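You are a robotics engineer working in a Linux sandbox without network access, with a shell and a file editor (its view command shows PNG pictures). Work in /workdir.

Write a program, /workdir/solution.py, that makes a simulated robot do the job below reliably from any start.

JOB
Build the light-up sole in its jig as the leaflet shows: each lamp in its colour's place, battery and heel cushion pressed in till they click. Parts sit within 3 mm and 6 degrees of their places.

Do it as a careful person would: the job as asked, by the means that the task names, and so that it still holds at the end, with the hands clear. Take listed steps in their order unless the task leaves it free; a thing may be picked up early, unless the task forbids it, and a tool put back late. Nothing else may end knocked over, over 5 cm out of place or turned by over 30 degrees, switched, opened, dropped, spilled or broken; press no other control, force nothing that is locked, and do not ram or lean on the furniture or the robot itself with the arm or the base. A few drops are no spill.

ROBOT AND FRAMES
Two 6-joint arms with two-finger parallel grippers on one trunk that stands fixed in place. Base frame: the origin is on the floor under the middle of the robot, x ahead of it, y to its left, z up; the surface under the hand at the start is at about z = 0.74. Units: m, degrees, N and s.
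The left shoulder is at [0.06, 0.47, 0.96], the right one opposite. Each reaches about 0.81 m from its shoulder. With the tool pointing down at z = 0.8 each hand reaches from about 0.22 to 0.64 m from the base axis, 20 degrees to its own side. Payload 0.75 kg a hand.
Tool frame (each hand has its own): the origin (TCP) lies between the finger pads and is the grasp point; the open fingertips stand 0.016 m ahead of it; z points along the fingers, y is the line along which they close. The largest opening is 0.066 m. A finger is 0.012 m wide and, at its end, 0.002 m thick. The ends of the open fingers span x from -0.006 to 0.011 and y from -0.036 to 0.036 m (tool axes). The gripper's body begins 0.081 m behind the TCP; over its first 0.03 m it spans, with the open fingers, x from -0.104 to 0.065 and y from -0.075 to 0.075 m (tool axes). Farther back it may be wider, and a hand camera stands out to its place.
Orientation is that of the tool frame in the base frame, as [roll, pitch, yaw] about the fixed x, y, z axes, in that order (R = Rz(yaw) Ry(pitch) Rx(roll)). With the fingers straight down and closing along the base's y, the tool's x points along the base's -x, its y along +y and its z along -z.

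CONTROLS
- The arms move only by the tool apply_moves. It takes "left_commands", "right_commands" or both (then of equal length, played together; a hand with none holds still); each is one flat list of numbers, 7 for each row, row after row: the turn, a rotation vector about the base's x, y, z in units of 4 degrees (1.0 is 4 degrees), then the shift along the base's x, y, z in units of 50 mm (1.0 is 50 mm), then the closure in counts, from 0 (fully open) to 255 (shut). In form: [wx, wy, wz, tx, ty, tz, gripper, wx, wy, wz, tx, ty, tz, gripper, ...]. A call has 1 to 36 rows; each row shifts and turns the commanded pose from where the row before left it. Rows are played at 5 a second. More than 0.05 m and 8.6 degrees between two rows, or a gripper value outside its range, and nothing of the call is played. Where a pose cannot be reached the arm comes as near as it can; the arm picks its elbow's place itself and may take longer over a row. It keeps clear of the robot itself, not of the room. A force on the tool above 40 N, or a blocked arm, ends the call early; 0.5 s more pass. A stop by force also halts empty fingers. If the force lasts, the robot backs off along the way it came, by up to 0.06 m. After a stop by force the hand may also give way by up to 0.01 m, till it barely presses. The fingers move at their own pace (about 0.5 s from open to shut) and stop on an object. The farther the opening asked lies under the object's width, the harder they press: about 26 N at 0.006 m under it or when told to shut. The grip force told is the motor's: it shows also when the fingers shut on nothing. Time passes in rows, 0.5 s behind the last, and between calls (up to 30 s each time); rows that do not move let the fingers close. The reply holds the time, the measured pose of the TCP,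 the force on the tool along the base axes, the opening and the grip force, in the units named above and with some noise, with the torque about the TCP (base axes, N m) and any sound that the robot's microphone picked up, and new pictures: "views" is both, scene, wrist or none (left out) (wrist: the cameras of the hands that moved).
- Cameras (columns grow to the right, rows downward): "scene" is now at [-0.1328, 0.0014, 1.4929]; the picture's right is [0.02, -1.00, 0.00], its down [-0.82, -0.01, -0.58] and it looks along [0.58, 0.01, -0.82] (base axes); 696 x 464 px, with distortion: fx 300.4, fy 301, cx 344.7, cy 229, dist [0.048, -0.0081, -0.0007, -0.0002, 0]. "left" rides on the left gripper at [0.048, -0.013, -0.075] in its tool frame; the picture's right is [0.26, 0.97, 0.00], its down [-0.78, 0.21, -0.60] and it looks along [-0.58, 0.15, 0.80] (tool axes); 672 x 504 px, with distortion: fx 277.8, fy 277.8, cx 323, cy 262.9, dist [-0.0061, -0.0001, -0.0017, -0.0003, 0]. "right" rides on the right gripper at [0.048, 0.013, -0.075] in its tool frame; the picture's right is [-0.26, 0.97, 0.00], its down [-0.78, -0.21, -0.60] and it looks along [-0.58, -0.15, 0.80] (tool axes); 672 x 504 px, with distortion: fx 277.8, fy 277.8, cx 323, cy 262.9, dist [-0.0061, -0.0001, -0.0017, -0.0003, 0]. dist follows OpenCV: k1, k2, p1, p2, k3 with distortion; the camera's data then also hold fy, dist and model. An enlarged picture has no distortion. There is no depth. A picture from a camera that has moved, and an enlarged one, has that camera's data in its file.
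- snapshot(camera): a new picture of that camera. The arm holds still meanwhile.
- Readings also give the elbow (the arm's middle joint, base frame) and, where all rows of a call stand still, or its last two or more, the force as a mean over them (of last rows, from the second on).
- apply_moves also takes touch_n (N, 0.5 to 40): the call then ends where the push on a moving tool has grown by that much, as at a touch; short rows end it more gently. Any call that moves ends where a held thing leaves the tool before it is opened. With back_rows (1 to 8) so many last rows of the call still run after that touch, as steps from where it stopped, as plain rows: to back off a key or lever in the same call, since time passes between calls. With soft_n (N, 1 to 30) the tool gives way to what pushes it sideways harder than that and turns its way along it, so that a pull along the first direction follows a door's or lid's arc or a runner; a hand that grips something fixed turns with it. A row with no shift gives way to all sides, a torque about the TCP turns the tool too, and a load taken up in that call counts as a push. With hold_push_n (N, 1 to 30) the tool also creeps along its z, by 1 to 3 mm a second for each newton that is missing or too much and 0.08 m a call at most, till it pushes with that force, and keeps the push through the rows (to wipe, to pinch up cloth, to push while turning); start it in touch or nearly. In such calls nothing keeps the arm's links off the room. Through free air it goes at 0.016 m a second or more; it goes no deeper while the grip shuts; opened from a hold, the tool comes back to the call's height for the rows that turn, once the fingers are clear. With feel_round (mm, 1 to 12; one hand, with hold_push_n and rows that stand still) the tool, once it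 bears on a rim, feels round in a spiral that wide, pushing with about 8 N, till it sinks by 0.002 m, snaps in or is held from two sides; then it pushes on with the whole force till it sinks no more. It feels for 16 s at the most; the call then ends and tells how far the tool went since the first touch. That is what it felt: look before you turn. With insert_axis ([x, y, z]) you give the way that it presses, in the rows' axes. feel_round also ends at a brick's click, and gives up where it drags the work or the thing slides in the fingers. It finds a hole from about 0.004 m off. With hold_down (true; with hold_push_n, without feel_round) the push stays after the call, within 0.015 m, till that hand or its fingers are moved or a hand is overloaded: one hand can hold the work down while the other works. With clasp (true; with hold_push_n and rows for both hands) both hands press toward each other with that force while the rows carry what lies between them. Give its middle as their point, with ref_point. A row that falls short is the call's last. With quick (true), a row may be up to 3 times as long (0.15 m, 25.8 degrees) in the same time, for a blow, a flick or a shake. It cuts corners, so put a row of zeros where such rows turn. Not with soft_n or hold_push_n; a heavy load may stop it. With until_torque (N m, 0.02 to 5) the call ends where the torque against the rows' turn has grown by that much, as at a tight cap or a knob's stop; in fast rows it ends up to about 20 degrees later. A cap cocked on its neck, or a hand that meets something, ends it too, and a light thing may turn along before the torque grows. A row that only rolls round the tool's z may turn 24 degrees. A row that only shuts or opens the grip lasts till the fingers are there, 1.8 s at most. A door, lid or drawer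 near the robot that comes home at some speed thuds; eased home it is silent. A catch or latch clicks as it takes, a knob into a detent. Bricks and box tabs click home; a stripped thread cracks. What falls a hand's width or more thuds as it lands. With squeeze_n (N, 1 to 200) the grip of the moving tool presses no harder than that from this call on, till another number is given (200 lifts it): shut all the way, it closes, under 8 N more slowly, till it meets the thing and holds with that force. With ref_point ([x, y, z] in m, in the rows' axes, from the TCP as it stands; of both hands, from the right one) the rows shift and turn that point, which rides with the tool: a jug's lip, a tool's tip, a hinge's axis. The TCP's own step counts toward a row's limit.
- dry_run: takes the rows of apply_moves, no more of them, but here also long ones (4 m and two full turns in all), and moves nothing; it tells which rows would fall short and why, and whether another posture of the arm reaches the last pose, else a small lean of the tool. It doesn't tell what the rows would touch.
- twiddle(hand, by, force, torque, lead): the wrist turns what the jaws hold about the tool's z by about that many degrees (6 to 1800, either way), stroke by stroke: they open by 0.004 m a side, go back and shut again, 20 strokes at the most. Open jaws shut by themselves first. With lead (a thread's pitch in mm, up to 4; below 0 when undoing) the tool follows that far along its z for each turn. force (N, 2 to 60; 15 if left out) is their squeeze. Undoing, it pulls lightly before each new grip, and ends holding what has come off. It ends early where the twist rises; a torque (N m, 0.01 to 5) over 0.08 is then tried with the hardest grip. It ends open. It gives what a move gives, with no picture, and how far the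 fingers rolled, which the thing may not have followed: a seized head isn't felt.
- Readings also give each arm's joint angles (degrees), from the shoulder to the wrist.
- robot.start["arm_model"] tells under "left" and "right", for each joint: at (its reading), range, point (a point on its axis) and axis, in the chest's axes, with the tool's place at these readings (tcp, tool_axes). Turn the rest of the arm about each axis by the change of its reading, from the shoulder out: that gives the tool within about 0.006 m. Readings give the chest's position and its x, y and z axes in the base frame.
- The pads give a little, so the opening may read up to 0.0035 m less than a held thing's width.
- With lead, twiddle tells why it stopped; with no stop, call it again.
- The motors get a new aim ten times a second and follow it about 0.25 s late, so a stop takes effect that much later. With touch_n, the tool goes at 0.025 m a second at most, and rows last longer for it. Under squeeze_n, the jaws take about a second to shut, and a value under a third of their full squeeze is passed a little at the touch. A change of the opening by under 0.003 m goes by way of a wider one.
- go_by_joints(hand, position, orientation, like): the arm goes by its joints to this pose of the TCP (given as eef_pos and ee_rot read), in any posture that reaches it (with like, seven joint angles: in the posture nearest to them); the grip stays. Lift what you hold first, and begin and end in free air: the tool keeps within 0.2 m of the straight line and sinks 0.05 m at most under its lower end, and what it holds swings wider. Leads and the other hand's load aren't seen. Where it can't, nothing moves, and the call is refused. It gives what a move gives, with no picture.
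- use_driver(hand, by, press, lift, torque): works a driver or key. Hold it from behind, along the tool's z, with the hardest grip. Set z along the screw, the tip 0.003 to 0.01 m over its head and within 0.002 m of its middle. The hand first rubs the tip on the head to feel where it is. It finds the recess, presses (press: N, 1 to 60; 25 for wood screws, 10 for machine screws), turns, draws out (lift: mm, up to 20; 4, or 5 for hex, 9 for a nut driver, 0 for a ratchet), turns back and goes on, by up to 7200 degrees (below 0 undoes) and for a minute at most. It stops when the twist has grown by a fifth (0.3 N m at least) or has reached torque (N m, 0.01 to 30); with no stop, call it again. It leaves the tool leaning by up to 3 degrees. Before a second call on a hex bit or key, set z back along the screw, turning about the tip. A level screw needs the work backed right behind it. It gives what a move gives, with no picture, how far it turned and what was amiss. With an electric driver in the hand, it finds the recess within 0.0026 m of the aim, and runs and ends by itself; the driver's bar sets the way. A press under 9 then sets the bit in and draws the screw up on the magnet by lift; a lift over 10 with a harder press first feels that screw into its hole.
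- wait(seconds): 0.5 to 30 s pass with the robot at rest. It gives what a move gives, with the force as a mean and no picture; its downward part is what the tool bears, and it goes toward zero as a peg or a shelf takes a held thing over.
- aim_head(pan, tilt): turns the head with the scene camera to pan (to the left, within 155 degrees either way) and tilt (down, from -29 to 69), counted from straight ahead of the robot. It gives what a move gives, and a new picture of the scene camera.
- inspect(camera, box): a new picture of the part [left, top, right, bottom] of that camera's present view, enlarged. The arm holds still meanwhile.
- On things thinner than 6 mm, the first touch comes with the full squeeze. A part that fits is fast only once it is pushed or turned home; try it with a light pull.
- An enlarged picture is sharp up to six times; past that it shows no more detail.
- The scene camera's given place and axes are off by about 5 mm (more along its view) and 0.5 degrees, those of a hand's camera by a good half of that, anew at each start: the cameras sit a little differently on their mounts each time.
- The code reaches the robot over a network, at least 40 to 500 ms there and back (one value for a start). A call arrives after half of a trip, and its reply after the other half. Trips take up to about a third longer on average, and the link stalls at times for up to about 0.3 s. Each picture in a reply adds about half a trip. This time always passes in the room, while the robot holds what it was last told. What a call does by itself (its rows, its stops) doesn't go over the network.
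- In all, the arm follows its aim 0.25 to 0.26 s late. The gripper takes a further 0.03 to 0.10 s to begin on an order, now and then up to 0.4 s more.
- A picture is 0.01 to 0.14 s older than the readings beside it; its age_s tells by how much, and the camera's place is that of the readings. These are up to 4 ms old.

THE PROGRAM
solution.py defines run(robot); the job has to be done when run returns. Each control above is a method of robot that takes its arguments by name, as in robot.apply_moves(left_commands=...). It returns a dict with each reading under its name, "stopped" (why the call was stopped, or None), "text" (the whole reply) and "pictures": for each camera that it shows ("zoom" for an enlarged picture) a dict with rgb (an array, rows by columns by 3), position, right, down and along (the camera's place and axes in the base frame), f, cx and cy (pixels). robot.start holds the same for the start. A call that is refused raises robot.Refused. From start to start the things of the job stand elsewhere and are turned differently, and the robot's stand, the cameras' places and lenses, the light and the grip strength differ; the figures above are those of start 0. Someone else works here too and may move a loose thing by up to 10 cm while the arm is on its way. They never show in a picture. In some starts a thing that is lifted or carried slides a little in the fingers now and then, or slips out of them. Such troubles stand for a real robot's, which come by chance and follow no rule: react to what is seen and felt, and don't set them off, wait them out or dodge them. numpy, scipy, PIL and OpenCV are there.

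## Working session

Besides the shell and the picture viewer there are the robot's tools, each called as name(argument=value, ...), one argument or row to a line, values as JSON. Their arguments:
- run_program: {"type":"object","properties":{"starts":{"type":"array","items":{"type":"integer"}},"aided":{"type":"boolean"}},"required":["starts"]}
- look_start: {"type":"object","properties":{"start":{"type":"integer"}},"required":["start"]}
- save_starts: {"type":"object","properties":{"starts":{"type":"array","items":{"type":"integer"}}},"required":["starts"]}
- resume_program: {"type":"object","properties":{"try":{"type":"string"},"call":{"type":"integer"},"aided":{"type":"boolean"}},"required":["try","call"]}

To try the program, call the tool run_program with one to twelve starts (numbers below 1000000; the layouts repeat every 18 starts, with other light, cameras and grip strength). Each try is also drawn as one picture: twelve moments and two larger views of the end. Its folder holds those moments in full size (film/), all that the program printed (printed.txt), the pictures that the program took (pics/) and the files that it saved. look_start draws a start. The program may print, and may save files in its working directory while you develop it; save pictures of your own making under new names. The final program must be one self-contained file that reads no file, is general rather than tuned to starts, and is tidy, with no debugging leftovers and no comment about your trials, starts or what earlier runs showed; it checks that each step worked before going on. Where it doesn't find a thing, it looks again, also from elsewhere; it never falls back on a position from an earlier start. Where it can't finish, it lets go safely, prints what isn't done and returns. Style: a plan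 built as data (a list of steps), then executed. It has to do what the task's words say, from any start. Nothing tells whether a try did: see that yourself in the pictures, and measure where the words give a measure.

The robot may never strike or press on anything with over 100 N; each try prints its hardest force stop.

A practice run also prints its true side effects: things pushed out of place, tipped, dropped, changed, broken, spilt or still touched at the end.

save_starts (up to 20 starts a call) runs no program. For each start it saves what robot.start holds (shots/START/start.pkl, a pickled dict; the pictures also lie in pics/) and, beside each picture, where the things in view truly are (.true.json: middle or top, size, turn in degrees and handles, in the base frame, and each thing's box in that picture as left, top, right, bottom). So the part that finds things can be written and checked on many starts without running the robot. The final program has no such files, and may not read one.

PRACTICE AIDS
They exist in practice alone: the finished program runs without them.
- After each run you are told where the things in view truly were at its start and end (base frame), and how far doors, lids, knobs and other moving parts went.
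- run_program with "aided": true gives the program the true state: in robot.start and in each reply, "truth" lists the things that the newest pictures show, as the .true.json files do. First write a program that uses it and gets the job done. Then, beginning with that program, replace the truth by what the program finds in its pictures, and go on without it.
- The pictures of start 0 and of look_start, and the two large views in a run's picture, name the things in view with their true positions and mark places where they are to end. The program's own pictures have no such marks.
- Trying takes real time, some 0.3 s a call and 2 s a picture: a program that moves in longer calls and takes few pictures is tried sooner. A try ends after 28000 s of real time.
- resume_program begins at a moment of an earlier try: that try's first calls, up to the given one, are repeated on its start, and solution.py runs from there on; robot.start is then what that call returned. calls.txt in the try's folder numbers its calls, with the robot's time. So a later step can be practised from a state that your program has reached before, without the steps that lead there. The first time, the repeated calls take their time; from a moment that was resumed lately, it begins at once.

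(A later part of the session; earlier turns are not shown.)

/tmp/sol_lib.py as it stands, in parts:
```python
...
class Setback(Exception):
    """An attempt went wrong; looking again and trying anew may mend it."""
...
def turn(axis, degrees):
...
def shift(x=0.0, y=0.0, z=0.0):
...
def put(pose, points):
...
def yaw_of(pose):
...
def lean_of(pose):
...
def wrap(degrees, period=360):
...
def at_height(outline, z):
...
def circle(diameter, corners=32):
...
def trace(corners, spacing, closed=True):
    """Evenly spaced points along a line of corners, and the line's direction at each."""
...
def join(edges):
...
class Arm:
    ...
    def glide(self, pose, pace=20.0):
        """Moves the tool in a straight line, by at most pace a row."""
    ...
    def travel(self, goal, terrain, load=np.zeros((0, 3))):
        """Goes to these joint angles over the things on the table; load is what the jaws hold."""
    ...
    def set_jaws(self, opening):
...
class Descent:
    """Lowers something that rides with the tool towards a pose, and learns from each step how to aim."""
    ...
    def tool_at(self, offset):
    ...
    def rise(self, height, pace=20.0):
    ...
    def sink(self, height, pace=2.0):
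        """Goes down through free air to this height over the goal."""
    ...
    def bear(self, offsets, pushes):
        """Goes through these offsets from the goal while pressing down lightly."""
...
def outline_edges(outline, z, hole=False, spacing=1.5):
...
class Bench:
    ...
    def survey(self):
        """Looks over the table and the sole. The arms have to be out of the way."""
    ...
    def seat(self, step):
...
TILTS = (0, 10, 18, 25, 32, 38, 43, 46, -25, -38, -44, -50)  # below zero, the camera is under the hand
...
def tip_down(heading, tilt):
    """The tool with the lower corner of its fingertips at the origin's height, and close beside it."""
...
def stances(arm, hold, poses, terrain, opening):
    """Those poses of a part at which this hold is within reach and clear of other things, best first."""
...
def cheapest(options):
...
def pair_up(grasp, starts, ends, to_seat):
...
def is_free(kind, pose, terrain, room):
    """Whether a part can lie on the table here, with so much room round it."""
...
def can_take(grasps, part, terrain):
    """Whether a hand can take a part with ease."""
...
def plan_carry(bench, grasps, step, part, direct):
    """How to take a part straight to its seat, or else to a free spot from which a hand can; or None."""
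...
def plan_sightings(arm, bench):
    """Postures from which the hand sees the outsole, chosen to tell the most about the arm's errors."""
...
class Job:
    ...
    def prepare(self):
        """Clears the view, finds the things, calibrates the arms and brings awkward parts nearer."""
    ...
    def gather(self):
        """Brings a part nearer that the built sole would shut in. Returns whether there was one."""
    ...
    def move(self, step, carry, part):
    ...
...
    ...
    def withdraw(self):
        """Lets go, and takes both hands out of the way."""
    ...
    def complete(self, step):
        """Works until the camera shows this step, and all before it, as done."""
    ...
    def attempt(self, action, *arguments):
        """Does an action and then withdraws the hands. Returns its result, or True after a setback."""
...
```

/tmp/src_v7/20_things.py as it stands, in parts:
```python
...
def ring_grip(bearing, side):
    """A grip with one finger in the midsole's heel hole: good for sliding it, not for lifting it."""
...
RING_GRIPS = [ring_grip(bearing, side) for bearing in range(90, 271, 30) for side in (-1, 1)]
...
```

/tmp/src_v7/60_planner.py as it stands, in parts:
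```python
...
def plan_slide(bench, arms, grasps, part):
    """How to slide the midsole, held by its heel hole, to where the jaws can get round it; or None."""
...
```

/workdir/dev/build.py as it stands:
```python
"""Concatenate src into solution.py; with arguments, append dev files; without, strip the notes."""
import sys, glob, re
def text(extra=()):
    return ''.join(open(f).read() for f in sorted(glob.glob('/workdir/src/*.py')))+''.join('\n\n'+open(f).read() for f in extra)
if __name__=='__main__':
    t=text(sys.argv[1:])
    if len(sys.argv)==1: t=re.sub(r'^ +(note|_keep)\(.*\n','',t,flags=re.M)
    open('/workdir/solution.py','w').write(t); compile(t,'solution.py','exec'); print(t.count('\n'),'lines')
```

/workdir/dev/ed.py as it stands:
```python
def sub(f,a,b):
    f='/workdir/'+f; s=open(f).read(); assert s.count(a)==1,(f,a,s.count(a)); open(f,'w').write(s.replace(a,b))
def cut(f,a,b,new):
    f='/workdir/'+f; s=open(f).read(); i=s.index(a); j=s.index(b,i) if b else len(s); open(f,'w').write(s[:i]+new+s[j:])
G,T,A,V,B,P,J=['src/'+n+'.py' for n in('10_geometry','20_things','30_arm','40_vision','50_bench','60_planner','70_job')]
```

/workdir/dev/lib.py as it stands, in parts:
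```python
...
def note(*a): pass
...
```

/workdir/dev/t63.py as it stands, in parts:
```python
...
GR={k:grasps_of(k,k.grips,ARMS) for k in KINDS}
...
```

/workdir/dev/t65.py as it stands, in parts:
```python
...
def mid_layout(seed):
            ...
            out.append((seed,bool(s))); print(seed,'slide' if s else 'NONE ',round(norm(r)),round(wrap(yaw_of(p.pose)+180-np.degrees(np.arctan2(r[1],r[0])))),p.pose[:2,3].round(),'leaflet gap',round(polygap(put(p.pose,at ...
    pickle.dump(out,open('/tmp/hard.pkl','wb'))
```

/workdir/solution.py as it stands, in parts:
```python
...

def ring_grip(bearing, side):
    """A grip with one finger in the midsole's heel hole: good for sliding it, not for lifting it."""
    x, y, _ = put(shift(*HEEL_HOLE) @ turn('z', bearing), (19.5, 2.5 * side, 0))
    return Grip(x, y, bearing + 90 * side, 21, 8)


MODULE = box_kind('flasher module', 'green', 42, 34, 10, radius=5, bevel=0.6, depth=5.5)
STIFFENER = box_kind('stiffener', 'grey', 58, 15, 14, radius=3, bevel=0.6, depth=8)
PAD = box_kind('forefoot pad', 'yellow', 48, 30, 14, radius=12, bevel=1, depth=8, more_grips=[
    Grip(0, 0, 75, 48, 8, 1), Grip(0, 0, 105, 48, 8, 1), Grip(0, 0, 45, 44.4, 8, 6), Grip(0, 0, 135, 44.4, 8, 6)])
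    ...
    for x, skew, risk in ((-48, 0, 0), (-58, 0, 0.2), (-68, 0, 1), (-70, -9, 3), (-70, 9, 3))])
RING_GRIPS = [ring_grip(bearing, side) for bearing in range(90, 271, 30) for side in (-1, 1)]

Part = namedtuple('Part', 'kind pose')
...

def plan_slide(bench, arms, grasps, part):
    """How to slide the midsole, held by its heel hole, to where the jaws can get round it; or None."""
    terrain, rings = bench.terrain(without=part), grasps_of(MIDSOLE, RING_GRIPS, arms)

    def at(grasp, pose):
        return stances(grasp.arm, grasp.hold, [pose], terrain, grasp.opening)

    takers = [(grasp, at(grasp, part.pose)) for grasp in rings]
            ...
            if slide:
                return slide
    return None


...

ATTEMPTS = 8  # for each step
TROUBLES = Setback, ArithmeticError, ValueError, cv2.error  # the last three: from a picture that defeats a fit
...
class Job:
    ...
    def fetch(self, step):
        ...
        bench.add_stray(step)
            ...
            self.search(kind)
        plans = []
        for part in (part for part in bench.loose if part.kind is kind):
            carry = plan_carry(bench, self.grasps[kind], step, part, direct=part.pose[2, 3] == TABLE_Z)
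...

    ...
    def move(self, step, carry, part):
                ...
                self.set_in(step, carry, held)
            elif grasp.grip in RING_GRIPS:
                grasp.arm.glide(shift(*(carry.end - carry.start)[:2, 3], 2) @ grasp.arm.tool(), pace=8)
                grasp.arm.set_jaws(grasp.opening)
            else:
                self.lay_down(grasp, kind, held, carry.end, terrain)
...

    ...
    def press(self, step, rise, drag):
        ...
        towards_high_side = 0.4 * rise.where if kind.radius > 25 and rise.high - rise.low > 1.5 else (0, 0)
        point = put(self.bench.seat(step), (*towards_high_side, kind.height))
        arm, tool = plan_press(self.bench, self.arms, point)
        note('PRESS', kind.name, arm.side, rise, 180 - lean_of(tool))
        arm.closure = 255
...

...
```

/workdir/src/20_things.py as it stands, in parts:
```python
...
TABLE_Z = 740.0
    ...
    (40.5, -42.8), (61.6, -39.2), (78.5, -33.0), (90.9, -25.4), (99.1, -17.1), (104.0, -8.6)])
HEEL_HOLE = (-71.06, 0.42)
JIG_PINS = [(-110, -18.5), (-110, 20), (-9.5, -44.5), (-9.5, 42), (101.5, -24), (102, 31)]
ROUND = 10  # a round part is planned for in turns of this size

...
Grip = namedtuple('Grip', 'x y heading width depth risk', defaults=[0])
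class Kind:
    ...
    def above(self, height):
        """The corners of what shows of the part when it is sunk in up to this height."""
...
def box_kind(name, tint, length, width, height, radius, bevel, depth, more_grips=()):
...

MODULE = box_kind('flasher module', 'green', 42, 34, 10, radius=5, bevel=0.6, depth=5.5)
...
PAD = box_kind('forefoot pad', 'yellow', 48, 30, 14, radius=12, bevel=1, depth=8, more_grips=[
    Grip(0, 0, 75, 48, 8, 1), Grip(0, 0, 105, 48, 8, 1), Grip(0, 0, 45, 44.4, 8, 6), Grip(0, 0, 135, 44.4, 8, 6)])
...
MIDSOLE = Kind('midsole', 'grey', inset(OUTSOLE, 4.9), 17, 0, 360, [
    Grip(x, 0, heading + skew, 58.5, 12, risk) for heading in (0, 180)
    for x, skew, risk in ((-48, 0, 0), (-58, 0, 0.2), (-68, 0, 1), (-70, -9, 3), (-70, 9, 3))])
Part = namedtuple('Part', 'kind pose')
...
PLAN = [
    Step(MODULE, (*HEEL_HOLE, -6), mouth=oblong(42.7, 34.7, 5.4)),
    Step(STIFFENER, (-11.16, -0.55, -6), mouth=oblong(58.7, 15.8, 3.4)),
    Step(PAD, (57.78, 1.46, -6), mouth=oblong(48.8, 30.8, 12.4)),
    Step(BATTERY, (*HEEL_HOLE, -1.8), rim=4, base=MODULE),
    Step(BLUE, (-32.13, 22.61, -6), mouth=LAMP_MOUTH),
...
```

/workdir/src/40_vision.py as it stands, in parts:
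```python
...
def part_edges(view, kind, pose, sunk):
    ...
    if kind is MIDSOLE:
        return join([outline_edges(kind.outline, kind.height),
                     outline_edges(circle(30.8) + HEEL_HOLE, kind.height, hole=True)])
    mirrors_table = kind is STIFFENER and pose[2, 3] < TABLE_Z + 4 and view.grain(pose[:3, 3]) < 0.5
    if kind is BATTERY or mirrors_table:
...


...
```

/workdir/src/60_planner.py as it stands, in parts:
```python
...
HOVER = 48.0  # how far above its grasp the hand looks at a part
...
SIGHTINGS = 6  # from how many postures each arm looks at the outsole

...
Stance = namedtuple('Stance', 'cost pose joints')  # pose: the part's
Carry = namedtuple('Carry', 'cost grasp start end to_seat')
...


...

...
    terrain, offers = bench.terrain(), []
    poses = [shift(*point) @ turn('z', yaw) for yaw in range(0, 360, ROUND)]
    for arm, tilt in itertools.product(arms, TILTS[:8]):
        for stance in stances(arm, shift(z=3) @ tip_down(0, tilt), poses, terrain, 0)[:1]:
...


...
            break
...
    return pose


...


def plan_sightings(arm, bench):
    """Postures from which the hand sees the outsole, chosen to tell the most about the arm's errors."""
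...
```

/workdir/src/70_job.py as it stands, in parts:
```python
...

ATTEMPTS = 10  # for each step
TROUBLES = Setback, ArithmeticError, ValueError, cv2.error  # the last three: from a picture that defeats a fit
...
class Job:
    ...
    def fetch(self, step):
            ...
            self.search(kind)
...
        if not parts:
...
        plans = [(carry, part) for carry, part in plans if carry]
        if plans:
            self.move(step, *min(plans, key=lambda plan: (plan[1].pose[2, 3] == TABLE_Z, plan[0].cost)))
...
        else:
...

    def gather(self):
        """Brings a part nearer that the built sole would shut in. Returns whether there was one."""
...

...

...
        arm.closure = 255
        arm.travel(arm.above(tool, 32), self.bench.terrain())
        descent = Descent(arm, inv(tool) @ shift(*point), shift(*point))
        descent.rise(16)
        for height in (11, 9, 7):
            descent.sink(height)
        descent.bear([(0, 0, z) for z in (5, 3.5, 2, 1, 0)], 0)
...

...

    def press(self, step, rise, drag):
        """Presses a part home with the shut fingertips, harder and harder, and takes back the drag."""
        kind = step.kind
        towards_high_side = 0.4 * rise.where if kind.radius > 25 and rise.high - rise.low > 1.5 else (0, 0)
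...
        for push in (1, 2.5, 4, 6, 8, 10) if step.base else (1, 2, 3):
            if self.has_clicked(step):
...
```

resume_program(
  try="044_start131",
  call=471,
)

```text
start 131: the program ran to its end; ended at 913 s after 75 calls; force stops 0; side effects: none; picture: runs/047_start131/film.png
truly, at the start (base frame, m): flasher module middle [0.276, 0.178, 0.745], turned 35.0 degrees; sole stiffener middle [0.522, 0.111, 0.747], turned -163.0 degrees; forefoot pad middle [0.714, 0.31, 0.747], turned -133.0 degrees; lamp capsule middle [0.459, 0.02, 0.747], turned 109.0 degrees; lamp capsule middle [0.444, -0.459, 0.747], turned -169.0 degrees; lamp capsule middle [0.431, -0.214, 0.747], turned 15.0 degrees; lamp capsule middle [0.548, -0.257, 0.747], turned 15.0 degrees; lamp capsule middle [0.446, -0.259, 0.747], turned -118.0 degrees; lamp capsule middle [0.435, -0.106, 0.747], turned 20.0 degrees; midsole middle [0.719, -0.402, 0.748], turned 175.0 degrees; flasher battery middle [0.411, 0.247, 0.745], turned -122.0 degrees; heel cushion middle [0.418, 0.083, 0.745], turned -23.0 degrees; outsole middle [0.555, -0.07, 0.755], turned -90.0 degrees
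truly, at the end (base frame, m): flasher module middle [0.555, 0.002, 0.761], turned -90.0 degrees; sole stiffener middle [0.553, -0.059, 0.763], turned -90.0 degrees; forefoot pad middle [0.555, -0.127, 0.763], turned 90.0 degrees; lamp capsule middle [0.581, -0.082, 0.763], turned 89.0 degrees; lamp capsule middle [0.523, -0.081, 0.763], turned -141.0 degrees; lamp capsule middle [0.524, -0.125, 0.763], turned 34.0 degrees; lamp capsule middle [0.577, -0.038, 0.763], turned 35.0 degrees; lamp capsule middle [0.529, -0.038, 0.763], turned -107.0 degrees; lamp capsule middle [0.585, -0.126, 0.763], turned -1.0 degrees; midsole middle [0.762, -0.329, 0.748], turned 179.0 degrees; flasher battery middle [0.555, 0.002, 0.766], turned 91.0 degrees; heel cushion middle [0.418, 0.083, 0.745], turned -23.0 degrees
right tilt 10 head -20 yaw 175 (60, 37) tool [ 0.28 -0.15  0.44] [21.1  75.05 -1.61] F [ 5.2  0.5 -0.7] spot moved [17.01 68.21] 
   true [ 24.22  40.79 -23.21] [ 23.14  24.08 -36.85] [ 24.26  33.88 -28.83] [ 23.98  43.94 -20.64]
right tilt 32 head -10 yaw 151 (70, -31) tool [-1.55 -0.57 -1.71] [ -41.65 -122.53    2.23] F [1.5 0.3 0. ] spot moved [ -23.68 -101.17] 
   true [  4.32 -57.3   39.75] [  6.1  -36.82  55.17] [  5.49 -50.81  44.68] [  1.81 -66.02  32.95]
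right tilt 18 head 20 yaw -169 (70, 35) tool [-0.87  0.    0.25] [-2.8  88.6  -0.66] F [-8.1 -1.  -1.6] spot moved [-13.38  82.73] 
   true [  2.56  43.34 -31.5 ] [  2.29  24.07 -45.65] [  3.03  35.08 -37.56] [  1.97  47.62 -28.34]
right tilt 38 head 20 yaw 160 (-20, 29) tool [-0.9  -0.3  -1.78] [27.15 63.41  1.74] F [-20.   -2.7   3.3] spot moved [22.59 51.61] 
   true [11.72 46.76 19.46] [ 6.89 42.88 29.55] [11.74 46.78 19.41] [15.71 49.07 11.96]
skip (-71, 0) no hand can reach to press
skip (-71, 0) no hand can reach to press
```

```bash
cd /workdir/dev; diff -r ../src /tmp/src_v7 && echo same; python3 - <<'E'
from ed import *
cut(T,"def ring_grip(","MODULE = box_kind","")
sub(T,"""RING_GRIPS = [ring_grip(bearing, side) for bearing in range(90, 271, 30) for side in (-1, 1)]
""","")
sub(T,"""STIFFENER = box_kind('stiffener', 'grey', 58, 15, 14, radius=3, bevel=0.6, depth=8)
""","""STIFFENER = box_kind('stiffener', 'grey', 58, 15, 14, radius=3, bevel=0.6, depth=8, more_grips=[
    Grip(-18, 0, 0, 15, 8, 3)])
""")
cut(P,"def plan_slide(","def plan_sightings(",'''def plan_touch(bench, arms, point):
    """The arm, and the pose of its tool, that best set the shut fingertips on a point; or None."""
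    terrain, offers = bench.terrain(), []
    poses = [shift(*point) @ turn('z', yaw) for yaw in range(0, 360, ROUND)]
    for arm, tilt in itertools.product(arms, TILTS[:8]):
        for stance in stances(arm, shift(z=3) @ tip_down(0, tilt), poses, terrain, 0)[:1]:
            offers.append(Touch(stance.cost + (tilt / 30) ** 2, arm, stance.pose @ tip_down(0, tilt), point))
    return cheapest(offers)


def shoved(pose, spot, inwards, step, terrain):
    """Where the midsole gets to as a spot on its side is pushed along, short of slipping or bumping."""
    for _ in range(13):
        at = put(pose, spot)
        lever = at - pose[:3, 3]
        twist = math.degrees(np.cross(lever, step)[2] / (FRICTION_RADIUS ** 2 + lever @ lever))
        onwards = shift(*at + step) @ turn('z', twist) @ shift(*-at) @ pose
        if onwards[:3, :3] @ inwards @ step < 0.75 * norm(step) or not is_free(MIDSOLE, onwards, terrain, 4):
            break
        pose = onwards
    return pose


def plan_shove(bench, arms, grasps, part):
    """How to push the midsole with the shut fingertips towards where the jaws can get round it; or None."""
    terrain, offers = bench.terrain(without=part), []
    for (spot, along), skew in itertools.product(zip(*trace(at_height(MIDSOLE.outline, 0), 25)), (-30, 0, 30)):
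        inwards = np.cross((0, 0, 1), along)
        heading = put(turn('z', yaw_of(part.pose) + skew), inwards)
        start, end = put(part.pose, spot), shoved(part.pose, spot, inwards, 10 * heading, terrain)
        way = put(end, spot) - start + 12 * heading
        touch = norm(way) > 30 and plan_touch(bench, arms, start - 20 * heading + (0, 0, 10))
        if touch and all(stances(touch.arm, touch.tool, [shift(*share * way)], terrain, 0) for share in (0.3, 0.6, 1)):
            heel = min(norm(put(end, (*HEEL_HOLE, 0)) - arm.shoulder) for arm in arms)
            offers.append(Shove(touch.cost + heel / 10 - 10 * can_take(grasps, Part(MIDSOLE, end), terrain), touch, way))
    return cheapest(offers)


''')
sub(P,"""Carry = namedtuple('Carry', 'cost grasp start end to_seat')
""","""Carry = namedtuple('Carry', 'cost grasp start end to_seat')
Touch = namedtuple('Touch', 'cost arm tool point')
Shove = namedtuple('Shove', 'cost touch way')
""")
sub(P,"""SIGHTINGS = 6""","""FRICTION_RADIUS = 68.0  # how far from the midsole's middle the table rubs on it
SIGHTINGS = 6""")
cut(J,"        plans = []\n        for part in (part","    def gather(",'''        parts = [part for part in bench.loose if part.kind is kind]
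        if not parts:
            raise Setback(f'no {kind.name} is to be seen')
        plans = [(plan_carry(bench, self.grasps[kind], step, part, direct=part.pose[2, 3] == TABLE_Z), part)
                 for part in parts]
        plans = [(carry, part) for carry, part in plans if carry]
        if plans:
            self.move(step, *min(plans, key=lambda plan: (plan[1].pose[2, 3] == TABLE_Z, plan[0].cost)))
        elif kind is MIDSOLE:
            self.shove(parts[0])
        else:
            raise Setback(f'the {kind.name} lies where no hand can take it')

''')
sub(J,"""            elif grasp.grip in RING_GRIPS:
                grasp.arm.glide(shift(*(carry.end - carry.start)[:2, 3], 2) @ grasp.arm.tool(), pace=8)
                grasp.arm.set_jaws(grasp.opening)
""","")
cut(J,"    def press(self","        for push in (1, 2.5",'''    def reach_down(self, touch):
        """Lowers the shut fingertips to a point. Returns the descent."""
        _, arm, tool, point = touch
        arm.closure = 255
        arm.travel(arm.above(tool, 32), self.bench.terrain())
        descent = Descent(arm, inv(tool) @ shift(*point), shift(*point))
        descent.rise(16)
        for height in (11, 9, 7):
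            descent.sink(height)
        descent.bear([(0, 0, z) for z in (5, 3.5, 2, 1, 0)], 0)
        return descent

    def shove(self, part):
        """Pushes the midsole, which the jaws cannot get round where it lies, over the table."""
        shove = plan_shove(self.bench, self.arms, self.grasps[MIDSOLE], part)
        if not shove:
            raise Setback('the midsole lies where no hand can take it or push it')
        note('SHOVE', shove.touch.arm.side, shove.cost, shove.touch.cost, 180 - lean_of(shove.touch.tool), part.pose[:2, 3], yaw_of(part.pose), put(inv(part.pose), shove.touch.point), shove.way)
        self.reach_down(shove.touch).rise(0, by=shove.way)

    def press(self, step, rise, drag):
        """Presses a part home with the shut fingertips, harder and harder, and takes back the drag."""
        kind = step.kind
        towards_high_side = 0.4 * rise.where if kind.radius > 25 and rise.high - rise.low > 1.5 else (0, 0)
        touch = plan_touch(self.bench, self.arms, put(self.bench.seat(step), (*towards_high_side, kind.height)))
        if not touch:
            raise Setback(f'no hand can reach to press the {kind.name}')
        note('PRESS', kind.name, touch.arm.side, rise, 180 - lean_of(touch.tool))
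        descent = self.reach_down(touch)
''')
sub(J,"""        self.reach_down(shove.touch).rise(0, by=shove.way)
""","""        descent = self.reach_down(shove.touch)
        descent.arm.glide(descent.tool_at(shove.way), pace=8)
""")
sub(J,"ATTEMPTS = 8","ATTEMPTS = 10")
E
cat > t67.py <<'E'
from t65 import *
def truth(pose,touch,way,rng):
    c=rng.uniform(55,85); cone=np.cos(np.radians(rng.uniform(28,45))); u=way/norm(way); p=touch.point*(1,1,0)+(0,0,740)+np.r_[rng.normal(0,3,2),0]
    pts,dirs=trace(at_height(MIDSOLE.outline,0),1.0); inw=np.cross((0,0,1),dirs)
    for _ in range(int(norm(way))):
        p=p+u; loc=put(inv(pose),p); i=norm(pts-loc,axis=1).argmin(); depth=(loc-pts[i])@inw[i]+7
        if depth<=0: continue
        n=pose[:3,:3]@inw[i]; v=u
        if n@u<cone: t=u-n*(n@u); v=n*cone+t/norm(t)*np.sqrt(1-cone**2)
        step=v*depth/(v@n); at=put(pose,pts[i]); lever=at-put(pose,(5,0,0))
        pose=shift(*at+step)@turn('z',math.degrees(np.cross(lever,step)[2]/(c*c+lever@lever)))@shift(*-at)@pose
    return pose
hard=pickle.load(open('/tmp/hard.pkl','rb'))[int(sys.argv[1])::2]
for seed,ring in hard:
    b,e=mid_layout(seed); rng=np.random.default_rng(seed); out=[]; t0=time.time()
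    for n in range(5):
        p=b.loose[0]; t=b.terrain(without=p); r=p.pose[:2,3]-S[1]
        st_=[g.cost+s.cost for g in GR[MIDSOLE] for s in stances(g.arm,g.hold,[p.pose],t,g.opening)]
        out.append(f"({norm(r):.0f},{wrap(yaw_of(p.pose)+180-np.degrees(np.arctan2(r[1],r[0]))):.0f})")
        if st_: out.append(f'OK{n} cost {min(st_):.1f}'); break
        s=plan_shove(b,ARMS,GR[MIDSOLE],p)
        if not s: out.append('STUCK'); break
        new=truth(p.pose,s.touch,s.way,rng); b.loose[0]=Part(MIDSOLE,new)
        out.append(f't{s.touch.cost:.0f}'+('' if is_free(MIDSOLE,new,t,0) else ' BUMP'))
    else: out.append('LOOP')
    print(seed,'ring' if ring else 'none',*out,round(time.time()-t0),'s',flush=True)
E
sed -i 's/try: plan_press(b,ARMS,put(b.seat(step),(0,0,k.height)))/try: assert plan_touch(b,ARMS,put(b.seat(step),(0,0,k.height)))/; s/except Setback: log.append((.NO PRESS/except AssertionError: log.append(('"'"'NO PRESS/' t63.py
export OMP_NUM_THREADS=1 OPENBLAS_NUM_THREADS=1; (timeout 500 python3 t67.py 0 > /tmp/s0.txt 2>&1 &) ; timeout 500 python3 t67.py 1 > /tmp/s1.txt 2>&1; sleep 20; cat /tmp/s[01].txt | grep -o "OK[0-9]\|STUCK\|LOOP\|BUMP" | sort | uniq -c; cat /tmp/s[01].txt | grep -v "OK1" | cut -c1-150 | head -70
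```

```text
same
      7 LOOP
    132 OK1
      8 OK2
      4 OK3
      1 OK4
     12 STUCK
1026 none (726,-37) t0 (731,-48) t0 (737,-54) t1 (744,-61) t1 (750,-66) t1 LOOP 8 s
1137 none (709,-67) t1 (716,-76) t2 (733,-65) t1 (738,-73) t2 (767,-59) t2 LOOP 7 s
1277 ring (723,110) t2 (728,120) t3 (764,150) OK2 cost 2.6 3 s
1298 ring (726,111) t2 (732,123) t1 (742,133) t2 (750,172) OK3 cost 0.5 4 s
1325 ring (692,-93) t6 (680,-103) t1 (683,-109) t3 (631,-154) OK3 cost 0.0 3 s
1335 none (724,44) t0 (731,51) t1 (739,59) t1 (755,68) t2 (773,65) STUCK 7 s
1348 ring (688,-96) t2 (688,-107) t4 (648,-147) OK2 cost 0.0 3 s
1357 none (701,-44) t0 (707,-54) t4 (667,-19) OK2 cost 1.7 3 s
1400 ring (720,-106) t2 (736,-111) STUCK 2 s
1504 none (710,57) t1 (721,67) t1 (731,73) STUCK 4 s
1710 ring (720,-72) t2 (738,-78) t2 (750,-67) t1 (759,-78) t3 (782,-63) t2 LOOP 7 s
1920 none (722,-75) t1 (748,-61) t1 (755,-68) t2 (763,-75) STUCK 5 s
1939 none (710,-46) t0 (716,-54) t1 (722,-63) t1 (727,-72) t2 (758,-57) t2 LOOP 7 s
2074 none (724,73) t1 (730,72) t8 (728,67) STUCK 3 s
2077 ring (713,-81) t1 (729,-90) t2 (738,-89) t2 (754,-91) STUCK 5 s
2130 ring (704,-91) t2 (699,-103) t1 (705,-115) t4 (671,-156) OK3 cost 0.0 4 s
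1197 ring (719,-89) t3 (721,-91) t2 (733,-85) t1 (743,-92) STUCK 5 s
1279 ring (697,-70) t2 (692,-60) t5 (638,-38) OK2 cost 1.0 3 s
1299 none (718,-27) t0 (721,-35) t0 (725,-43) t0 (731,-51) t1 (733,-40) t1 LOOP 8 s
1327 ring (704,75) t2 (697,70) t0 (707,79) t3 (704,69) t2 (705,59) t0 LOOP 8 s
1429 ring (704,93) t3 (698,103) t8 (662,148) OK2 cost 0.0 3 s
1594 ring (708,-72) t2 (747,-63) t1 (755,-75) t2 (764,-85) STUCK 5 s
1680 ring (705,-88) t1 (709,-87) t2 (724,-70) t1 (733,-77) t1 (745,-85) STUCK 6 s
1849 ring (724,80) t2 (732,77) STUCK 2 s
1946 ring (722,-102) t2 (726,-113) t2 (731,-117) t4 (724,-126) t6 (717,-166) OK4 cost 0.1 5 s
1952 none (720,47) t0 (725,51) t1 (735,65) t1 (749,76) STUCK 6 s
1978 ring (695,-96) t2 (695,-107) t4 (648,-146) OK2 cost 0.0 3 s
1997 none (716,5) t1 (715,-33) t5 (681,13) OK2 cost 3.4 4 s
2014 none (714,39) t0 (723,46) t1 (731,54) t1 (741,62) t1 (752,72) STUCK 7 s
2020 none (706,-4) t1 (717,-38) t1 (722,-27) t1 (724,-35) t2 (721,-29) t1 LOOP 7 s
2076 ring (701,78) t3 (696,72) t12 (618,48) OK2 cost 0.3 3 s
2151 ring (712,95) t3 (706,107) t1 (710,119) t5 (660,164) OK3 cost 0.0 4 s
```

```bash
cd /workdir/dev; python3 - <<'E'
from ed import *
sub(P,"""def plan_touch(bench, arms, point):""","""def plan_touch(arms, point, terrain):""")
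sub(P,"""    terrain, offers = bench.terrain(), []
    poses = [shift(*point) @ turn('z', yaw) for yaw in range(0, 360, ROUND)]
""","""    poses, offers = [shift(*point) @ turn('z', yaw) for yaw in range(0, 360, ROUND)], []
""")
cut(P,"def plan_shove(","def plan_sightings(",'''def plan_shove(bench, arms, grasps, part):
    """How to push the midsole, by its side or its heel hole, towards where the jaws can get round it; or None."""
    terrain, offers = bench.terrain(without=part), []
    walls = join([outline_edges(MIDSOLE.outline, 0, spacing=25), outline_edges(HEEL_RECESS, 0, hole=True, spacing=12)])
    for (spot, along), skew in itertools.product(zip(*walls), (-30, 0, 30)):
        inwards = np.cross((0, 0, 1), along)
        heading = put(turn('z', yaw_of(part.pose) + skew), inwards)
        start, end = put(part.pose, spot), shoved(part.pose, spot, inwards, 10 * heading, terrain)
        way = put(end, spot) - start + 10 * heading
        touch = norm(way) > 30 and plan_touch(arms, start - 16 * heading + (0, 0, 11.5), terrain)
        if touch and all(stances(touch.arm, touch.tool, [shift(*share * way)], terrain, 0) for share in (0.3, 0.6, 1)):
            afar = min(norm(put(end, (_WX, 0, 0)) - arm.shoulder) for arm in arms)
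            offers.append(Shove(afar + _WT * touch.cost - 100 * can_take(grasps, Part(MIDSOLE, end), terrain), touch, way))
    return cheapest(offers)


''')
sub(T,"""HEEL_HOLE = (-71.06, 0.42)
""","""HEEL_HOLE = (-71.06, 0.42)
HEEL_RECESS = circle(30.8) + HEEL_HOLE  # in the midsole's top
""")
sub(V,"""        return join([outline_edges(kind.outline, kind.height),
                     outline_edges(circle(30.8) + HEEL_HOLE, kind.height, hole=True)])
""","""        return join([outline_edges(kind.outline, kind.height), outline_edges(HEEL_RECESS, kind.height, hole=True)])
""")
sub(J,"""        touch = plan_touch(self.bench, self.arms, put(self.bench.seat(step), (*towards_high_side, kind.height)))
""","""        point = put(self.bench.seat(step), (*towards_high_side, kind.height))
        touch = plan_touch(self.arms, point, self.bench.terrain())
""")
s=open('t67.py').read()
s=s.replace("pts,dirs=trace(at_height(MIDSOLE.outline,0),1.0); inw","pts,dirs=outline_edges(HEEL_RECESS,0,True,1.0) if norm(put(inv(pose),p)[:2]-HEEL_HOLE)<15 else trace(at_height(MIDSOLE.outline,0),1.0); inw")
s=s.replace("hard=pickle.load(open('/tmp/hard.pkl','rb'))[int(sys.argv[1])::2]","import lib; lib._WX,lib._WT=float(sys.argv[1]),float(sys.argv[2])\nhard=[h for h in pickle.load(open('/tmp/hard.pkl','rb')) if not h[1] or h[0] in (1277,1298,1325,1348,1400,1710,2077,2130,1197,1279,1327,1429,1594,1680,1849,1946,1978,2076,2151) or len(sys.argv)>3]")
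open('t67.py','w').write(s)
s=open('t63.py').read().replace("plan_touch(b,ARMS,put(b.seat(step),(0,0,k.height)))","plan_touch(ARMS,put(b.seat(step),(0,0,k.height)),b.terrain())"); open('t63.py','w').write(s)
E
export OMP_NUM_THREADS=1 OPENBLAS_NUM_THREADS=1; (timeout 500 python3 t67.py -20 2 > /tmp/s0.txt 2>&1 &) ; timeout 500 python3 t67.py 10 1 > /tmp/s1.txt 2>&1; sleep 30; for f in /tmp/s[01].txt; do cat $f | grep -o "OK[0-9]\|STUCK\|LOOP\|BUMP" | sort | uniq -c; cat $f | grep -v "OK1" | cut -c1-150 | head -30; done
```

```text
      3 BUMP
     47 OK1
     11 OK2
      1 OK3
      1 OK4
      1 STUCK
1026 none (726,-37) t2 (718,-27) t7 (655,-9) OK2 cost 0.4 3 s
1097 none (708,-37) t3 (688,-26) t7 (618,-39) OK2 cost 0.2 4 s
1137 none (709,-67) t4 (700,-56) t3 (694,-49) t4 (654,-53) t2 (528,-59) OK4 cost 0.0 7 s
1197 ring (719,-89) t3 (693,-96) t1 (601,-124) OK2 cost 0.0 4 s
1279 ring (697,-70) t3 (639,-106) t2 (520,-114) OK2 cost 0.0 4 s
1335 none (724,44) t3 (706,1) t9 (633,-0) OK2 cost 1.4 3 s
1594 ring (708,-72) t3 (650,-108) t2 (531,-85) OK2 cost 0.0 4 s
1710 ring (720,-72) t4 (687,-113) t1 (591,-150) OK2 cost 0.0 3 s
1837 none (708,-41) t6 (678,-43) t5 (579,-34) OK2 cost 0.0 4 s
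1920 none (722,-75) t8 (706,-81) t3 (631,-110) OK2 cost 1.1 4 s
1997 none (716,5) t2 BUMP (697,-21) t2 (693,-28) t3 (665,-17) OK3 cost 1.1 4 s
2014 none (714,39) t2 (697,4) t3 (679,15) OK2 cost 4.7 4 s
2074 none (724,73) t3 (725,62) t1 (743,73) STUCK 3 s
2127 none (699,58) t5 (651,78) t2 (531,96) OK2 cost 0.0 4 s
      3 BUMP
     47 OK1
     11 OK2
      2 OK3
      1 STUCK
1026 none (726,-37) t9 (708,-25) t3 (673,-15) OK2 cost 1.3 4 s
1097 none (708,-37) t3 (688,-26) t7 (618,-39) OK2 cost 0.2 4 s
1137 none (709,-67) t4 (700,-56) t2 (696,-10) t3 (651,-19) OK3 cost 0.9 5 s
1197 ring (719,-89) t3 (693,-96) t4 (608,-112) OK2 cost 0.0 4 s
1279 ring (697,-70) t3 (639,-106) t2 (520,-114) OK2 cost 0.0 4 s
1335 none (724,44) t3 (706,1) t9 (633,-0) OK2 cost 1.4 3 s
1594 ring (708,-72) t3 (650,-108) t2 (531,-85) OK2 cost 0.0 4 s
1710 ring (720,-72) t4 (687,-113) t1 (591,-150) OK2 cost 0.0 3 s
1837 none (708,-41) t6 (678,-43) t5 (579,-34) OK2 cost 0.0 4 s
1920 none (722,-75) t4 (712,-64) t8 (684,-70) t9 (560,-86) OK3 cost 0.0 5 s
1997 none (716,5) t3 (696,-3) t3 BUMP (635,-4) OK2 cost 1.2 4 s
2014 none (714,39) t2 (697,4) t3 (679,15) OK2 cost 4.7 4 s
2074 none (724,73) t3 (725,62) t1 (743,73) STUCK 3 s
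2127 none (699,58) t5 (651,78) t2 (519,66) OK2 cost 0.0 4 s
```

```bash
cd /workdir/dev; python3 - <<'E'
from ed import *
sub(P,"""            afar = min(norm(put(end, (_WX, 0, 0)) - arm.shoulder) for arm in arms)
            offers.append(Shove(afar + _WT * touch.cost - 100 * can_take(grasps, Part(MIDSOLE, end), terrain), touch, way))
""","""            afar = min(norm(end[:3, 3] - arm.shoulder) for arm in arms)
            cost = touch.cost + afar / 2 - 50 * can_take(grasps, Part(MIDSOLE, end), terrain)
            offers.append(Shove(cost, touch, way))
""")
E
cat > y7.py <<'E'
def _mid(job):
    job.bench.survey(); return [p for p in job.bench.loose if p.kind is MIDSOLE][0]
def _desc(p):
    r=p.pose[:2,3]-(60,-470); return f"({norm(r):.0f},{wrap(yaw_of(p.pose)+180-np.degrees(np.arctan2(r[1],r[0]))):.0f})"
def _setup(job,D,th,bearing):
    b=job.bench; target=shift(60,-470,740)@turn('z',bearing)@shift(D)@turn('z',th+180)
    def err(p): return norm(put(p,[(-70,0,0),(70,0,0)])-put(target,[(-70,0,0),(70,0,0)]),axis=1).mean()
    part=_mid(job); terrain=b.terrain(without=part)
    if err(part.pose)>90:
        for back in range(60,300,15):
            end=shift(*put(turn('z',bearing),(-back,0,0)))@target
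            cs=[pair_up(g,stances(g.arm,g.hold,[part.pose],terrain,g.opening),stances(g.arm,g.hold,[end],terrain,g.opening),False) for g in job.grasps[MIDSOLE]]
            c=cheapest(cs)
            if c and c.cost<9 and is_free(MIDSOLE,end,terrain,10): job.attempt(job.move,PLAN[10],c,part); break
    for _ in range(5):
        part=_mid(job); terrain=b.terrain(without=part); offers=[]
        if err(part.pose)<14: break
        walls = join([outline_edges(MIDSOLE.outline, 0, spacing=15), outline_edges(HEEL_RECESS, 0, hole=True, spacing=8)])
        for (spot, along), skew, pace in itertools.product(zip(*walls), (-25, 0, 25),(2,4,6,8,10)):
            inwards = np.cross((0, 0, 1), along); heading = put(turn('z', yaw_of(part.pose) + skew), inwards)
            start, end = put(part.pose, spot), shoved(part.pose, spot, inwards, pace * heading, terrain)
            offers.append((err(end),start,heading,put(end, spot) - start + 10 * heading))
        for e,start,heading,way in sorted(offers,key=lambda o:o[0]):
            if e>err(part.pose)-3: return
            touch=plan_touch(job.arms, start - 16 * heading + (0, 0, 11.5), terrain)
            if touch and all(stances(touch.arm, touch.tool, [shift(*share * way)], terrain, 0) for share in (0.3, 0.6, 1)):
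                d=job.reach_down(touch); d.arm.glide(d.tool_at(way),pace=8); job.withdraw(); break
def body(job):
    b=job.bench
    for t in _TARGETS:
        _setup(job,*t); out=[]
        for n in range(5):
            part=_mid(job); out.append(_desc(part)); terrain=b.terrain(without=part)
            if any(stances(g.arm,g.hold,[part.pose],terrain,g.opening) for g in job.grasps[MIDSOLE]): out.append('takeable'); break
            job.attempt(job.shove,part)
        print(t,*out)
    for step in PLAN: job.complete(step)
    print('built')
_TARGETS=[(712,0,10),(705,-45,8),(708,45,5),(700,-90,8),(700,90,3),(680,-70,10)]
E
python3 mk_mid.py 044_start131 471 y7.py
```

```text
(no output)
```

resume_program(
  try="044_start131",
  call=471,
)

```text
start 131: the program ran to its end; ended at 2258 s after 690 calls; force stops 0; side effects: none; picture: runs/048_start131/film.png
truly, at the start (base frame, m): flasher module middle [0.276, 0.178, 0.745], turned 35.0 degrees; sole stiffener middle [0.522, 0.111, 0.747], turned -163.0 degrees; forefoot pad middle [0.714, 0.31, 0.747], turned -133.0 degrees; lamp capsule middle [0.459, 0.02, 0.747], turned 109.0 degrees; lamp capsule middle [0.444, -0.459, 0.747], turned -169.0 degrees; lamp capsule middle [0.431, -0.214, 0.747], turned 15.0 degrees; lamp capsule middle [0.548, -0.257, 0.747], turned 15.0 degrees; lamp capsule middle [0.446, -0.259, 0.747], turned -118.0 degrees; lamp capsule middle [0.435, -0.106, 0.747], turned 20.0 degrees; midsole middle [0.719, -0.402, 0.748], turned 175.0 degrees; flasher battery middle [0.411, 0.247, 0.745], turned -122.0 degrees; heel cushion middle [0.418, 0.083, 0.745], turned -23.0 degrees; outsole middle [0.555, -0.07, 0.755], turned -90.0 degrees
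truly, at the end (base frame, m): lamp capsule middle [0.523, -0.081, 0.763], turned -141.0 degrees; lamp capsule middle [0.524, -0.125, 0.763], turned 34.0 degrees; lamp capsule middle [0.53, -0.037, 0.763], turned -104.0 degrees; midsole middle [0.555, -0.068, 0.77], turned -90.0 degrees; heel cushion middle [0.555, 0.003, 0.78], turned -38.0 degrees
(712, 0, 10) (707,-5) (692,3) (657,6) takeable
(705, -45, 8) (700,-55) (675,-13) (621,-13) takeable
(708, 45, 5) (696,55) (643,43) takeable
(700, -90, 8) (696,-87) (661,-119) takeable
(700, 90, 3) (678,88) (638,94) (575,96) takeable
(680, -70, 10) (656,-85) (611,-84) (500,-82) takeable
built
```

```bash
cd /workdir/dev; grep "SHOVE\|SETBACK\|STOP" ../runs/048_start131/notes.txt | cut -c1-170; python3 - <<'E'
import pickle,numpy as np
L=pickle.load(open('/workdir/runs/048_start131/log.pkl','rb'))
F=[(np.linalg.norm(r['right_force']),n) for n,name,k,r in L if 'right_force' in r]; print(sorted(F)[-3:])
E
cat > x8.py <<'E'
_old_prepare=Job.prepare
def _prepare(self):
    self.grasps[STIFFENER]=[g._replace(cost=g.cost+8*(g.grip.x==0)) for g in self.grasps[STIFFENER]]
    self.grasps[STIFFENER].sort(key=lambda g:g.cost)
    _old_prepare(self)
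Job.prepare=_prepare
def _plain_run(robot):
    job=Job(robot); job.prepare()
    for step in PLAN[:2]: job.complete(step)
    print('two steps done')
E
cd ..; python3 dev/build.py dev/hook.py dev/x7.py dev/x8.py
```

```text
[55] SHOVE right 364.07 3.58 46.0 [ 757.37 -351.66] -175.3 [ -7.29 -47.95  11.5 ] [-27.89 -41.5    0.  ]
[69] SHOVE right 290.66 7.24 46.0 [ 746.58 -382.17] -170.2 [-31.65 -44.52  11.5 ] [ -63.95 -124.54    0.  ]
[179] SHOVE right 304.7 3.03 46.0 [ 754.57 -384.56] 132.48 [ 55.56 -51.97  11.5 ] [-70.91 -96.81   0.  ]
[193] SHOVE right 264.88 3.32 46.0 [ 734.89 -455.27] 168.26 [-31.65 -44.52  11.5 ] [-105.21  -92.36    0.  ]
[297] SHOVE right 300.55 3.82 46.0 [ 752.92 -407.49] -119.45 [40.46 52.33 11.5 ] [-86.02 110.45   0.  ]
[403] SHOVE right 281.96 2.38 43.0 [ 748.36 -365.45] 101.53 [-72.13  -0.61  11.5 ] [-123.14  -66.61    0.  ]
[506] SHOVE right 260.63 4.56 46.0 [ 737.68 -436.86] -89.2 [-24.01  42.15  11.5 ] [-114.06  -81.19    0.  ]
[519] SHOVE right 230.49 1.66 38.0 [ 698.11 -461.12] -85.23 [14.48 48.41 11.5 ] [-136.63   30.55    0.  ]
[588] SHOVE right 238.7 2.52 43.0 [ 704.74 -351.28] 105.73 [  0.3  -51.27  11.5 ] [-138.92  -17.37    0.  ]
[601] SHOVE right 216.68 1.14 32.0 [ 660.37 -359.04] 106.47 [  0.3  -51.27  11.5 ] [-138.68  -19.16    0.  ]
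[(np.float64(24.862421442812042), 303), (np.float64(25.49215565620138), 500), (np.float64(27.168732027829343), 681)]
1761 lines
```

run_program(
  starts=[0,18,11,12,4],
)

```text
start 0: the program ran to its end; ended at 220 s after 106 calls; force stops 0; side effects: none; picture: runs/049_start0/film.png
truly, at the start (base frame, m): flasher module middle [0.403, 0.099, 0.745], turned 72.0 degrees; sole stiffener middle [0.588, 0.345, 0.747], turned 167.0 degrees; forefoot pad middle [0.655, 0.228, 0.747], turned -148.0 degrees; lamp capsule middle [0.352, -0.193, 0.747], turned 78.0 degrees; lamp capsule middle [0.499, 0.051, 0.747], turned 55.0 degrees; lamp capsule middle [0.535, -0.239, 0.747], turned 109.0 degrees; lamp capsule middle [0.408, -0.029, 0.747], turned 159.0 degrees; lamp capsule middle [0.459, -0.009, 0.747], turned -132.0 degrees; lamp capsule middle [0.444, -0.084, 0.747], turned -163.0 degrees; midsole middle [0.61, -0.269, 0.748], turned -93.0 degrees; flasher battery middle [0.526, 0.207, 0.745], turned -64.0 degrees; heel cushion middle [0.482, 0.104, 0.745], turned -2.0 degrees; outsole middle [0.605, 0.03, 0.755], turned -90.0 degrees
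truly, at the end (base frame, m): flasher module middle [0.604, 0.101, 0.761], turned 90.0 degrees; sole stiffener middle [0.603, 0.041, 0.763], turned 90.0 degrees; forefoot pad middle [0.655, 0.228, 0.747], turned -148.0 degrees; lamp capsule middle [0.352, -0.193, 0.747], turned 78.0 degrees; lamp capsule middle [0.499, 0.051, 0.747], turned 55.0 degrees; lamp capsule middle [0.535, -0.239, 0.747], turned 109.0 degrees; lamp capsule middle [0.408, -0.029, 0.747], turned 159.0 degrees; lamp capsule middle [0.459, -0.009, 0.747], turned -132.0 degrees; lamp capsule middle [0.369, -0.145, 0.747], turned -162.0 degrees; midsole middle [0.61, -0.269, 0.748], turned -93.0 degrees; flasher battery middle [0.526, 0.207, 0.745], turned -64.0 degrees; heel cushion middle [0.482, 0.104, 0.745], turned -2.0 degrees
two steps done

start 18: the program ran to its end; ended at 235 s after 116 calls; force stops 0; side effects: none; picture: runs/049_start18/film.png
truly, at the start (base frame, m): flasher module middle [0.403, 0.099, 0.745], turned 72.0 degrees; sole stiffener middle [0.588, 0.345, 0.747], turned 167.0 degrees; forefoot pad middle [0.655, 0.228, 0.747], turned -148.0 degrees; lamp capsule middle [0.352, -0.193, 0.747], turned 78.0 degrees; lamp capsule middle [0.499, 0.051, 0.747], turned 55.0 degrees; lamp capsule middle [0.535, -0.239, 0.747], turned 109.0 degrees; lamp capsule middle [0.408, -0.029, 0.747], turned 159.0 degrees; lamp capsule middle [0.459, -0.009, 0.747], turned -132.0 degrees; lamp capsule middle [0.444, -0.084, 0.747], turned -163.0 degrees; midsole middle [0.61, -0.269, 0.748], turned -93.0 degrees; flasher battery middle [0.526, 0.207, 0.745], turned -64.0 degrees; heel cushion middle [0.482, 0.104, 0.745], turned -2.0 degrees; outsole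 middle [0.605, 0.03, 0.755], turned -90.0 degrees
truly, at the end (base frame, m): flasher module middle [0.604, 0.101, 0.761], turned 90.0 degrees; sole stiffener middle [0.604, 0.041, 0.763], turned 91.0 degrees; forefoot pad middle [0.655, 0.228, 0.747], turned -148.0 degrees; lamp capsule middle [0.352, -0.193, 0.747], turned 78.0 degrees; lamp capsule middle [0.499, 0.051, 0.747], turned 55.0 degrees; lamp capsule middle [0.408, -0.029, 0.747], turned 159.0 degrees; lamp capsule middle [0.459, -0.009, 0.747], turned -132.0 degrees; lamp capsule middle [0.444, -0.084, 0.747], turned -163.0 degrees; midsole middle [0.61, -0.269, 0.748], turned -93.0 degrees; flasher battery middle [0.526, 0.207, 0.745], turned -64.0 degrees; heel cushion middle [0.482, 0.104, 0.745], turned -2.0 degrees
two steps done

start 11: the program ran to its end; ended at 217 s after 104 calls; force stops 0; side effects: none; picture: runs/049_start11/film.png
truly, at the start (base frame, m): flasher module middle [0.547, 0.231, 0.745], turned 154.0 degrees; sole stiffener middle [0.371, -0.056, 0.747], turned -26.0 degrees; forefoot pad middle [0.657, 0.164, 0.747], turned -150.0 degrees; lamp capsule middle [0.376, -0.103, 0.747], turned -60.0 degrees; lamp capsule middle [0.486, -0.22, 0.747], turned 119.0 degrees; lamp capsule middle [0.664, -0.092, 0.747], turned 176.0 degrees; lamp capsule middle [0.514, -0.266, 0.747], turned -133.0 degrees; lamp capsule middle [0.455, -0.06, 0.747], turned -128.0 degrees; lamp capsule middle [0.536, -0.218, 0.747], turned 77.0 degrees; midsole middle [0.671, -0.322, 0.748], turned 113.0 degrees; flasher battery middle [0.452, 0.183, 0.745], turned -64.0 degrees; heel cushion middle [0.304, 0.074, 0.745], turned 118.0 degrees; outsole middle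 [0.555, -0.02, 0.755], turned -90.0 degrees
truly, at the end (base frame, m): flasher module middle [0.554, 0.051, 0.761], turned 90.0 degrees; sole stiffener middle [0.553, -0.009, 0.763], turned -90.0 degrees; forefoot pad middle [0.657, 0.164, 0.747], turned -150.0 degrees; lamp capsule middle [0.376, -0.103, 0.747], turned -60.0 degrees; lamp capsule middle [0.486, -0.22, 0.747], turned 119.0 degrees; lamp capsule middle [0.664, -0.092, 0.747], turned 176.0 degrees; lamp capsule middle [0.455, -0.06, 0.747], turned -128.0 degrees; lamp capsule middle [0.536, -0.218, 0.747], turned 77.0 degrees; midsole middle [0.671, -0.322, 0.748], turned 113.0 degrees; flasher battery middle [0.452, 0.183, 0.745], turned -64.0 degrees; heel cushion middle [0.304, 0.074, 0.745], turned 118.0 degrees
two steps done

start 12: the program ran to its end; ended at 257 s after 129 calls; force stops 0; side effects: none; picture: runs/049_start12/film.png
truly, at the start (base frame, m): flasher module middle [0.392, 0.011, 0.745], turned 134.0 degrees; sole stiffener middle [0.427, -0.104, 0.747], turned -134.0 degrees; forefoot pad middle [0.535, 0.2, 0.747], turned 70.0 degrees; lamp capsule middle [0.307, -0.188, 0.747], turned -176.0 degrees; lamp capsule middle [0.291, -0.14, 0.747], turned 30.0 degrees; lamp capsule middle [0.354, -0.179, 0.747], turned 66.0 degrees; lamp capsule middle [0.406, -0.175, 0.747], turned 77.0 degrees; lamp capsule middle [0.646, -0.165, 0.747], turned 62.0 degrees; lamp capsule middle [0.626, -0.263, 0.747], turned 27.0 degrees; midsole middle [0.516, -0.308, 0.748], turned 119.0 degrees; flasher battery middle [0.612, 0.275, 0.745], turned -65.0 degrees; heel cushion middle [0.375, 0.195, 0.745], turned -99.0 degrees; outsole middle [0.555, -0.02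, 0.755], turned -90.0 degrees
truly, at the end (base frame, m): flasher module middle [0.554, 0.051, 0.761], turned 90.0 degrees; sole stiffener middle [0.553, -0.01, 0.763], turned -90.0 degrees; forefoot pad middle [0.535, 0.2, 0.747], turned 70.0 degrees; lamp capsule middle [0.307, -0.188, 0.747], turned -176.0 degrees; lamp capsule middle [0.291, -0.14, 0.747], turned 30.0 degrees; lamp capsule middle [0.354, -0.179, 0.747], turned 66.0 degrees; lamp capsule middle [0.406, -0.175, 0.747], turned 77.0 degrees; lamp capsule middle [0.646, -0.165, 0.747], turned 62.0 degrees; lamp capsule middle [0.626, -0.263, 0.747], turned 27.0 degrees; midsole middle [0.516, -0.308, 0.748], turned 119.0 degrees; flasher battery middle [0.612, 0.275, 0.745], turned -65.0 degrees; heel cushion middle [0.375, 0.195, 0.745], turned -99.0 degrees
two steps done

start 4: the program ran to its end; ended at 254 s after 128 calls; force stops 0; side effects: none; picture: runs/049_start4/film.png
truly, at the start (base frame, m): flasher module middle [0.599, 0.237, 0.745], turned 151.0 degrees; sole stiffener middle [0.362, 0.019, 0.747], turned -1.0 degrees; forefoot pad middle [0.707, 0.287, 0.747], turned 167.0 degrees; lamp capsule middle [0.448, -0.037, 0.747], turned 180.0 degrees; lamp capsule middle [0.39, -0.361, 0.747], turned -168.0 degrees; lamp capsule middle [0.33, -0.024, 0.747], turned 52.0 degrees; lamp capsule middle [0.433, -0.002, 0.747], turned 65.0 degrees; lamp capsule middle [0.454, -0.19, 0.747], turned 142.0 degrees; lamp capsule middle [0.379, -0.214, 0.747], turned -40.0 degrees; midsole middle [0.532, -0.341, 0.748], turned -84.0 degrees; flasher battery middle [0.398, 0.262, 0.745], turned -99.0 degrees; heel cushion middle [0.473, 0.242, 0.745], turned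 -49.0 degrees; outsole middle [0.555, -0.02, 0.755], turned -90.0 degrees
truly, at the end (base frame, m): flasher module middle [0.554, 0.05, 0.761], turned 90.0 degrees; sole stiffener middle [0.554, -0.01, 0.763], turned -90.0 degrees; forefoot pad middle [0.707, 0.287, 0.747], turned 167.0 degrees; lamp capsule middle [0.448, -0.037, 0.747], turned 180.0 degrees; lamp capsule middle [0.39, -0.361, 0.747], turned -168.0 degrees; lamp capsule middle [0.33, -0.024, 0.747], turned 52.0 degrees; lamp capsule middle [0.433, -0.002, 0.747], turned 65.0 degrees; lamp capsule middle [0.454, -0.19, 0.747], turned 142.0 degrees; lamp capsule middle [0.379, -0.214, 0.747], turned -40.0 degrees; midsole middle [0.532, -0.341, 0.748], turned -84.0 degrees; flasher battery middle [0.398, 0.262, 0.745], turned -99.0 degrees; heel cushion middle [0.473, 0.242, 0.745], turned -49.0 degrees
two steps done
```

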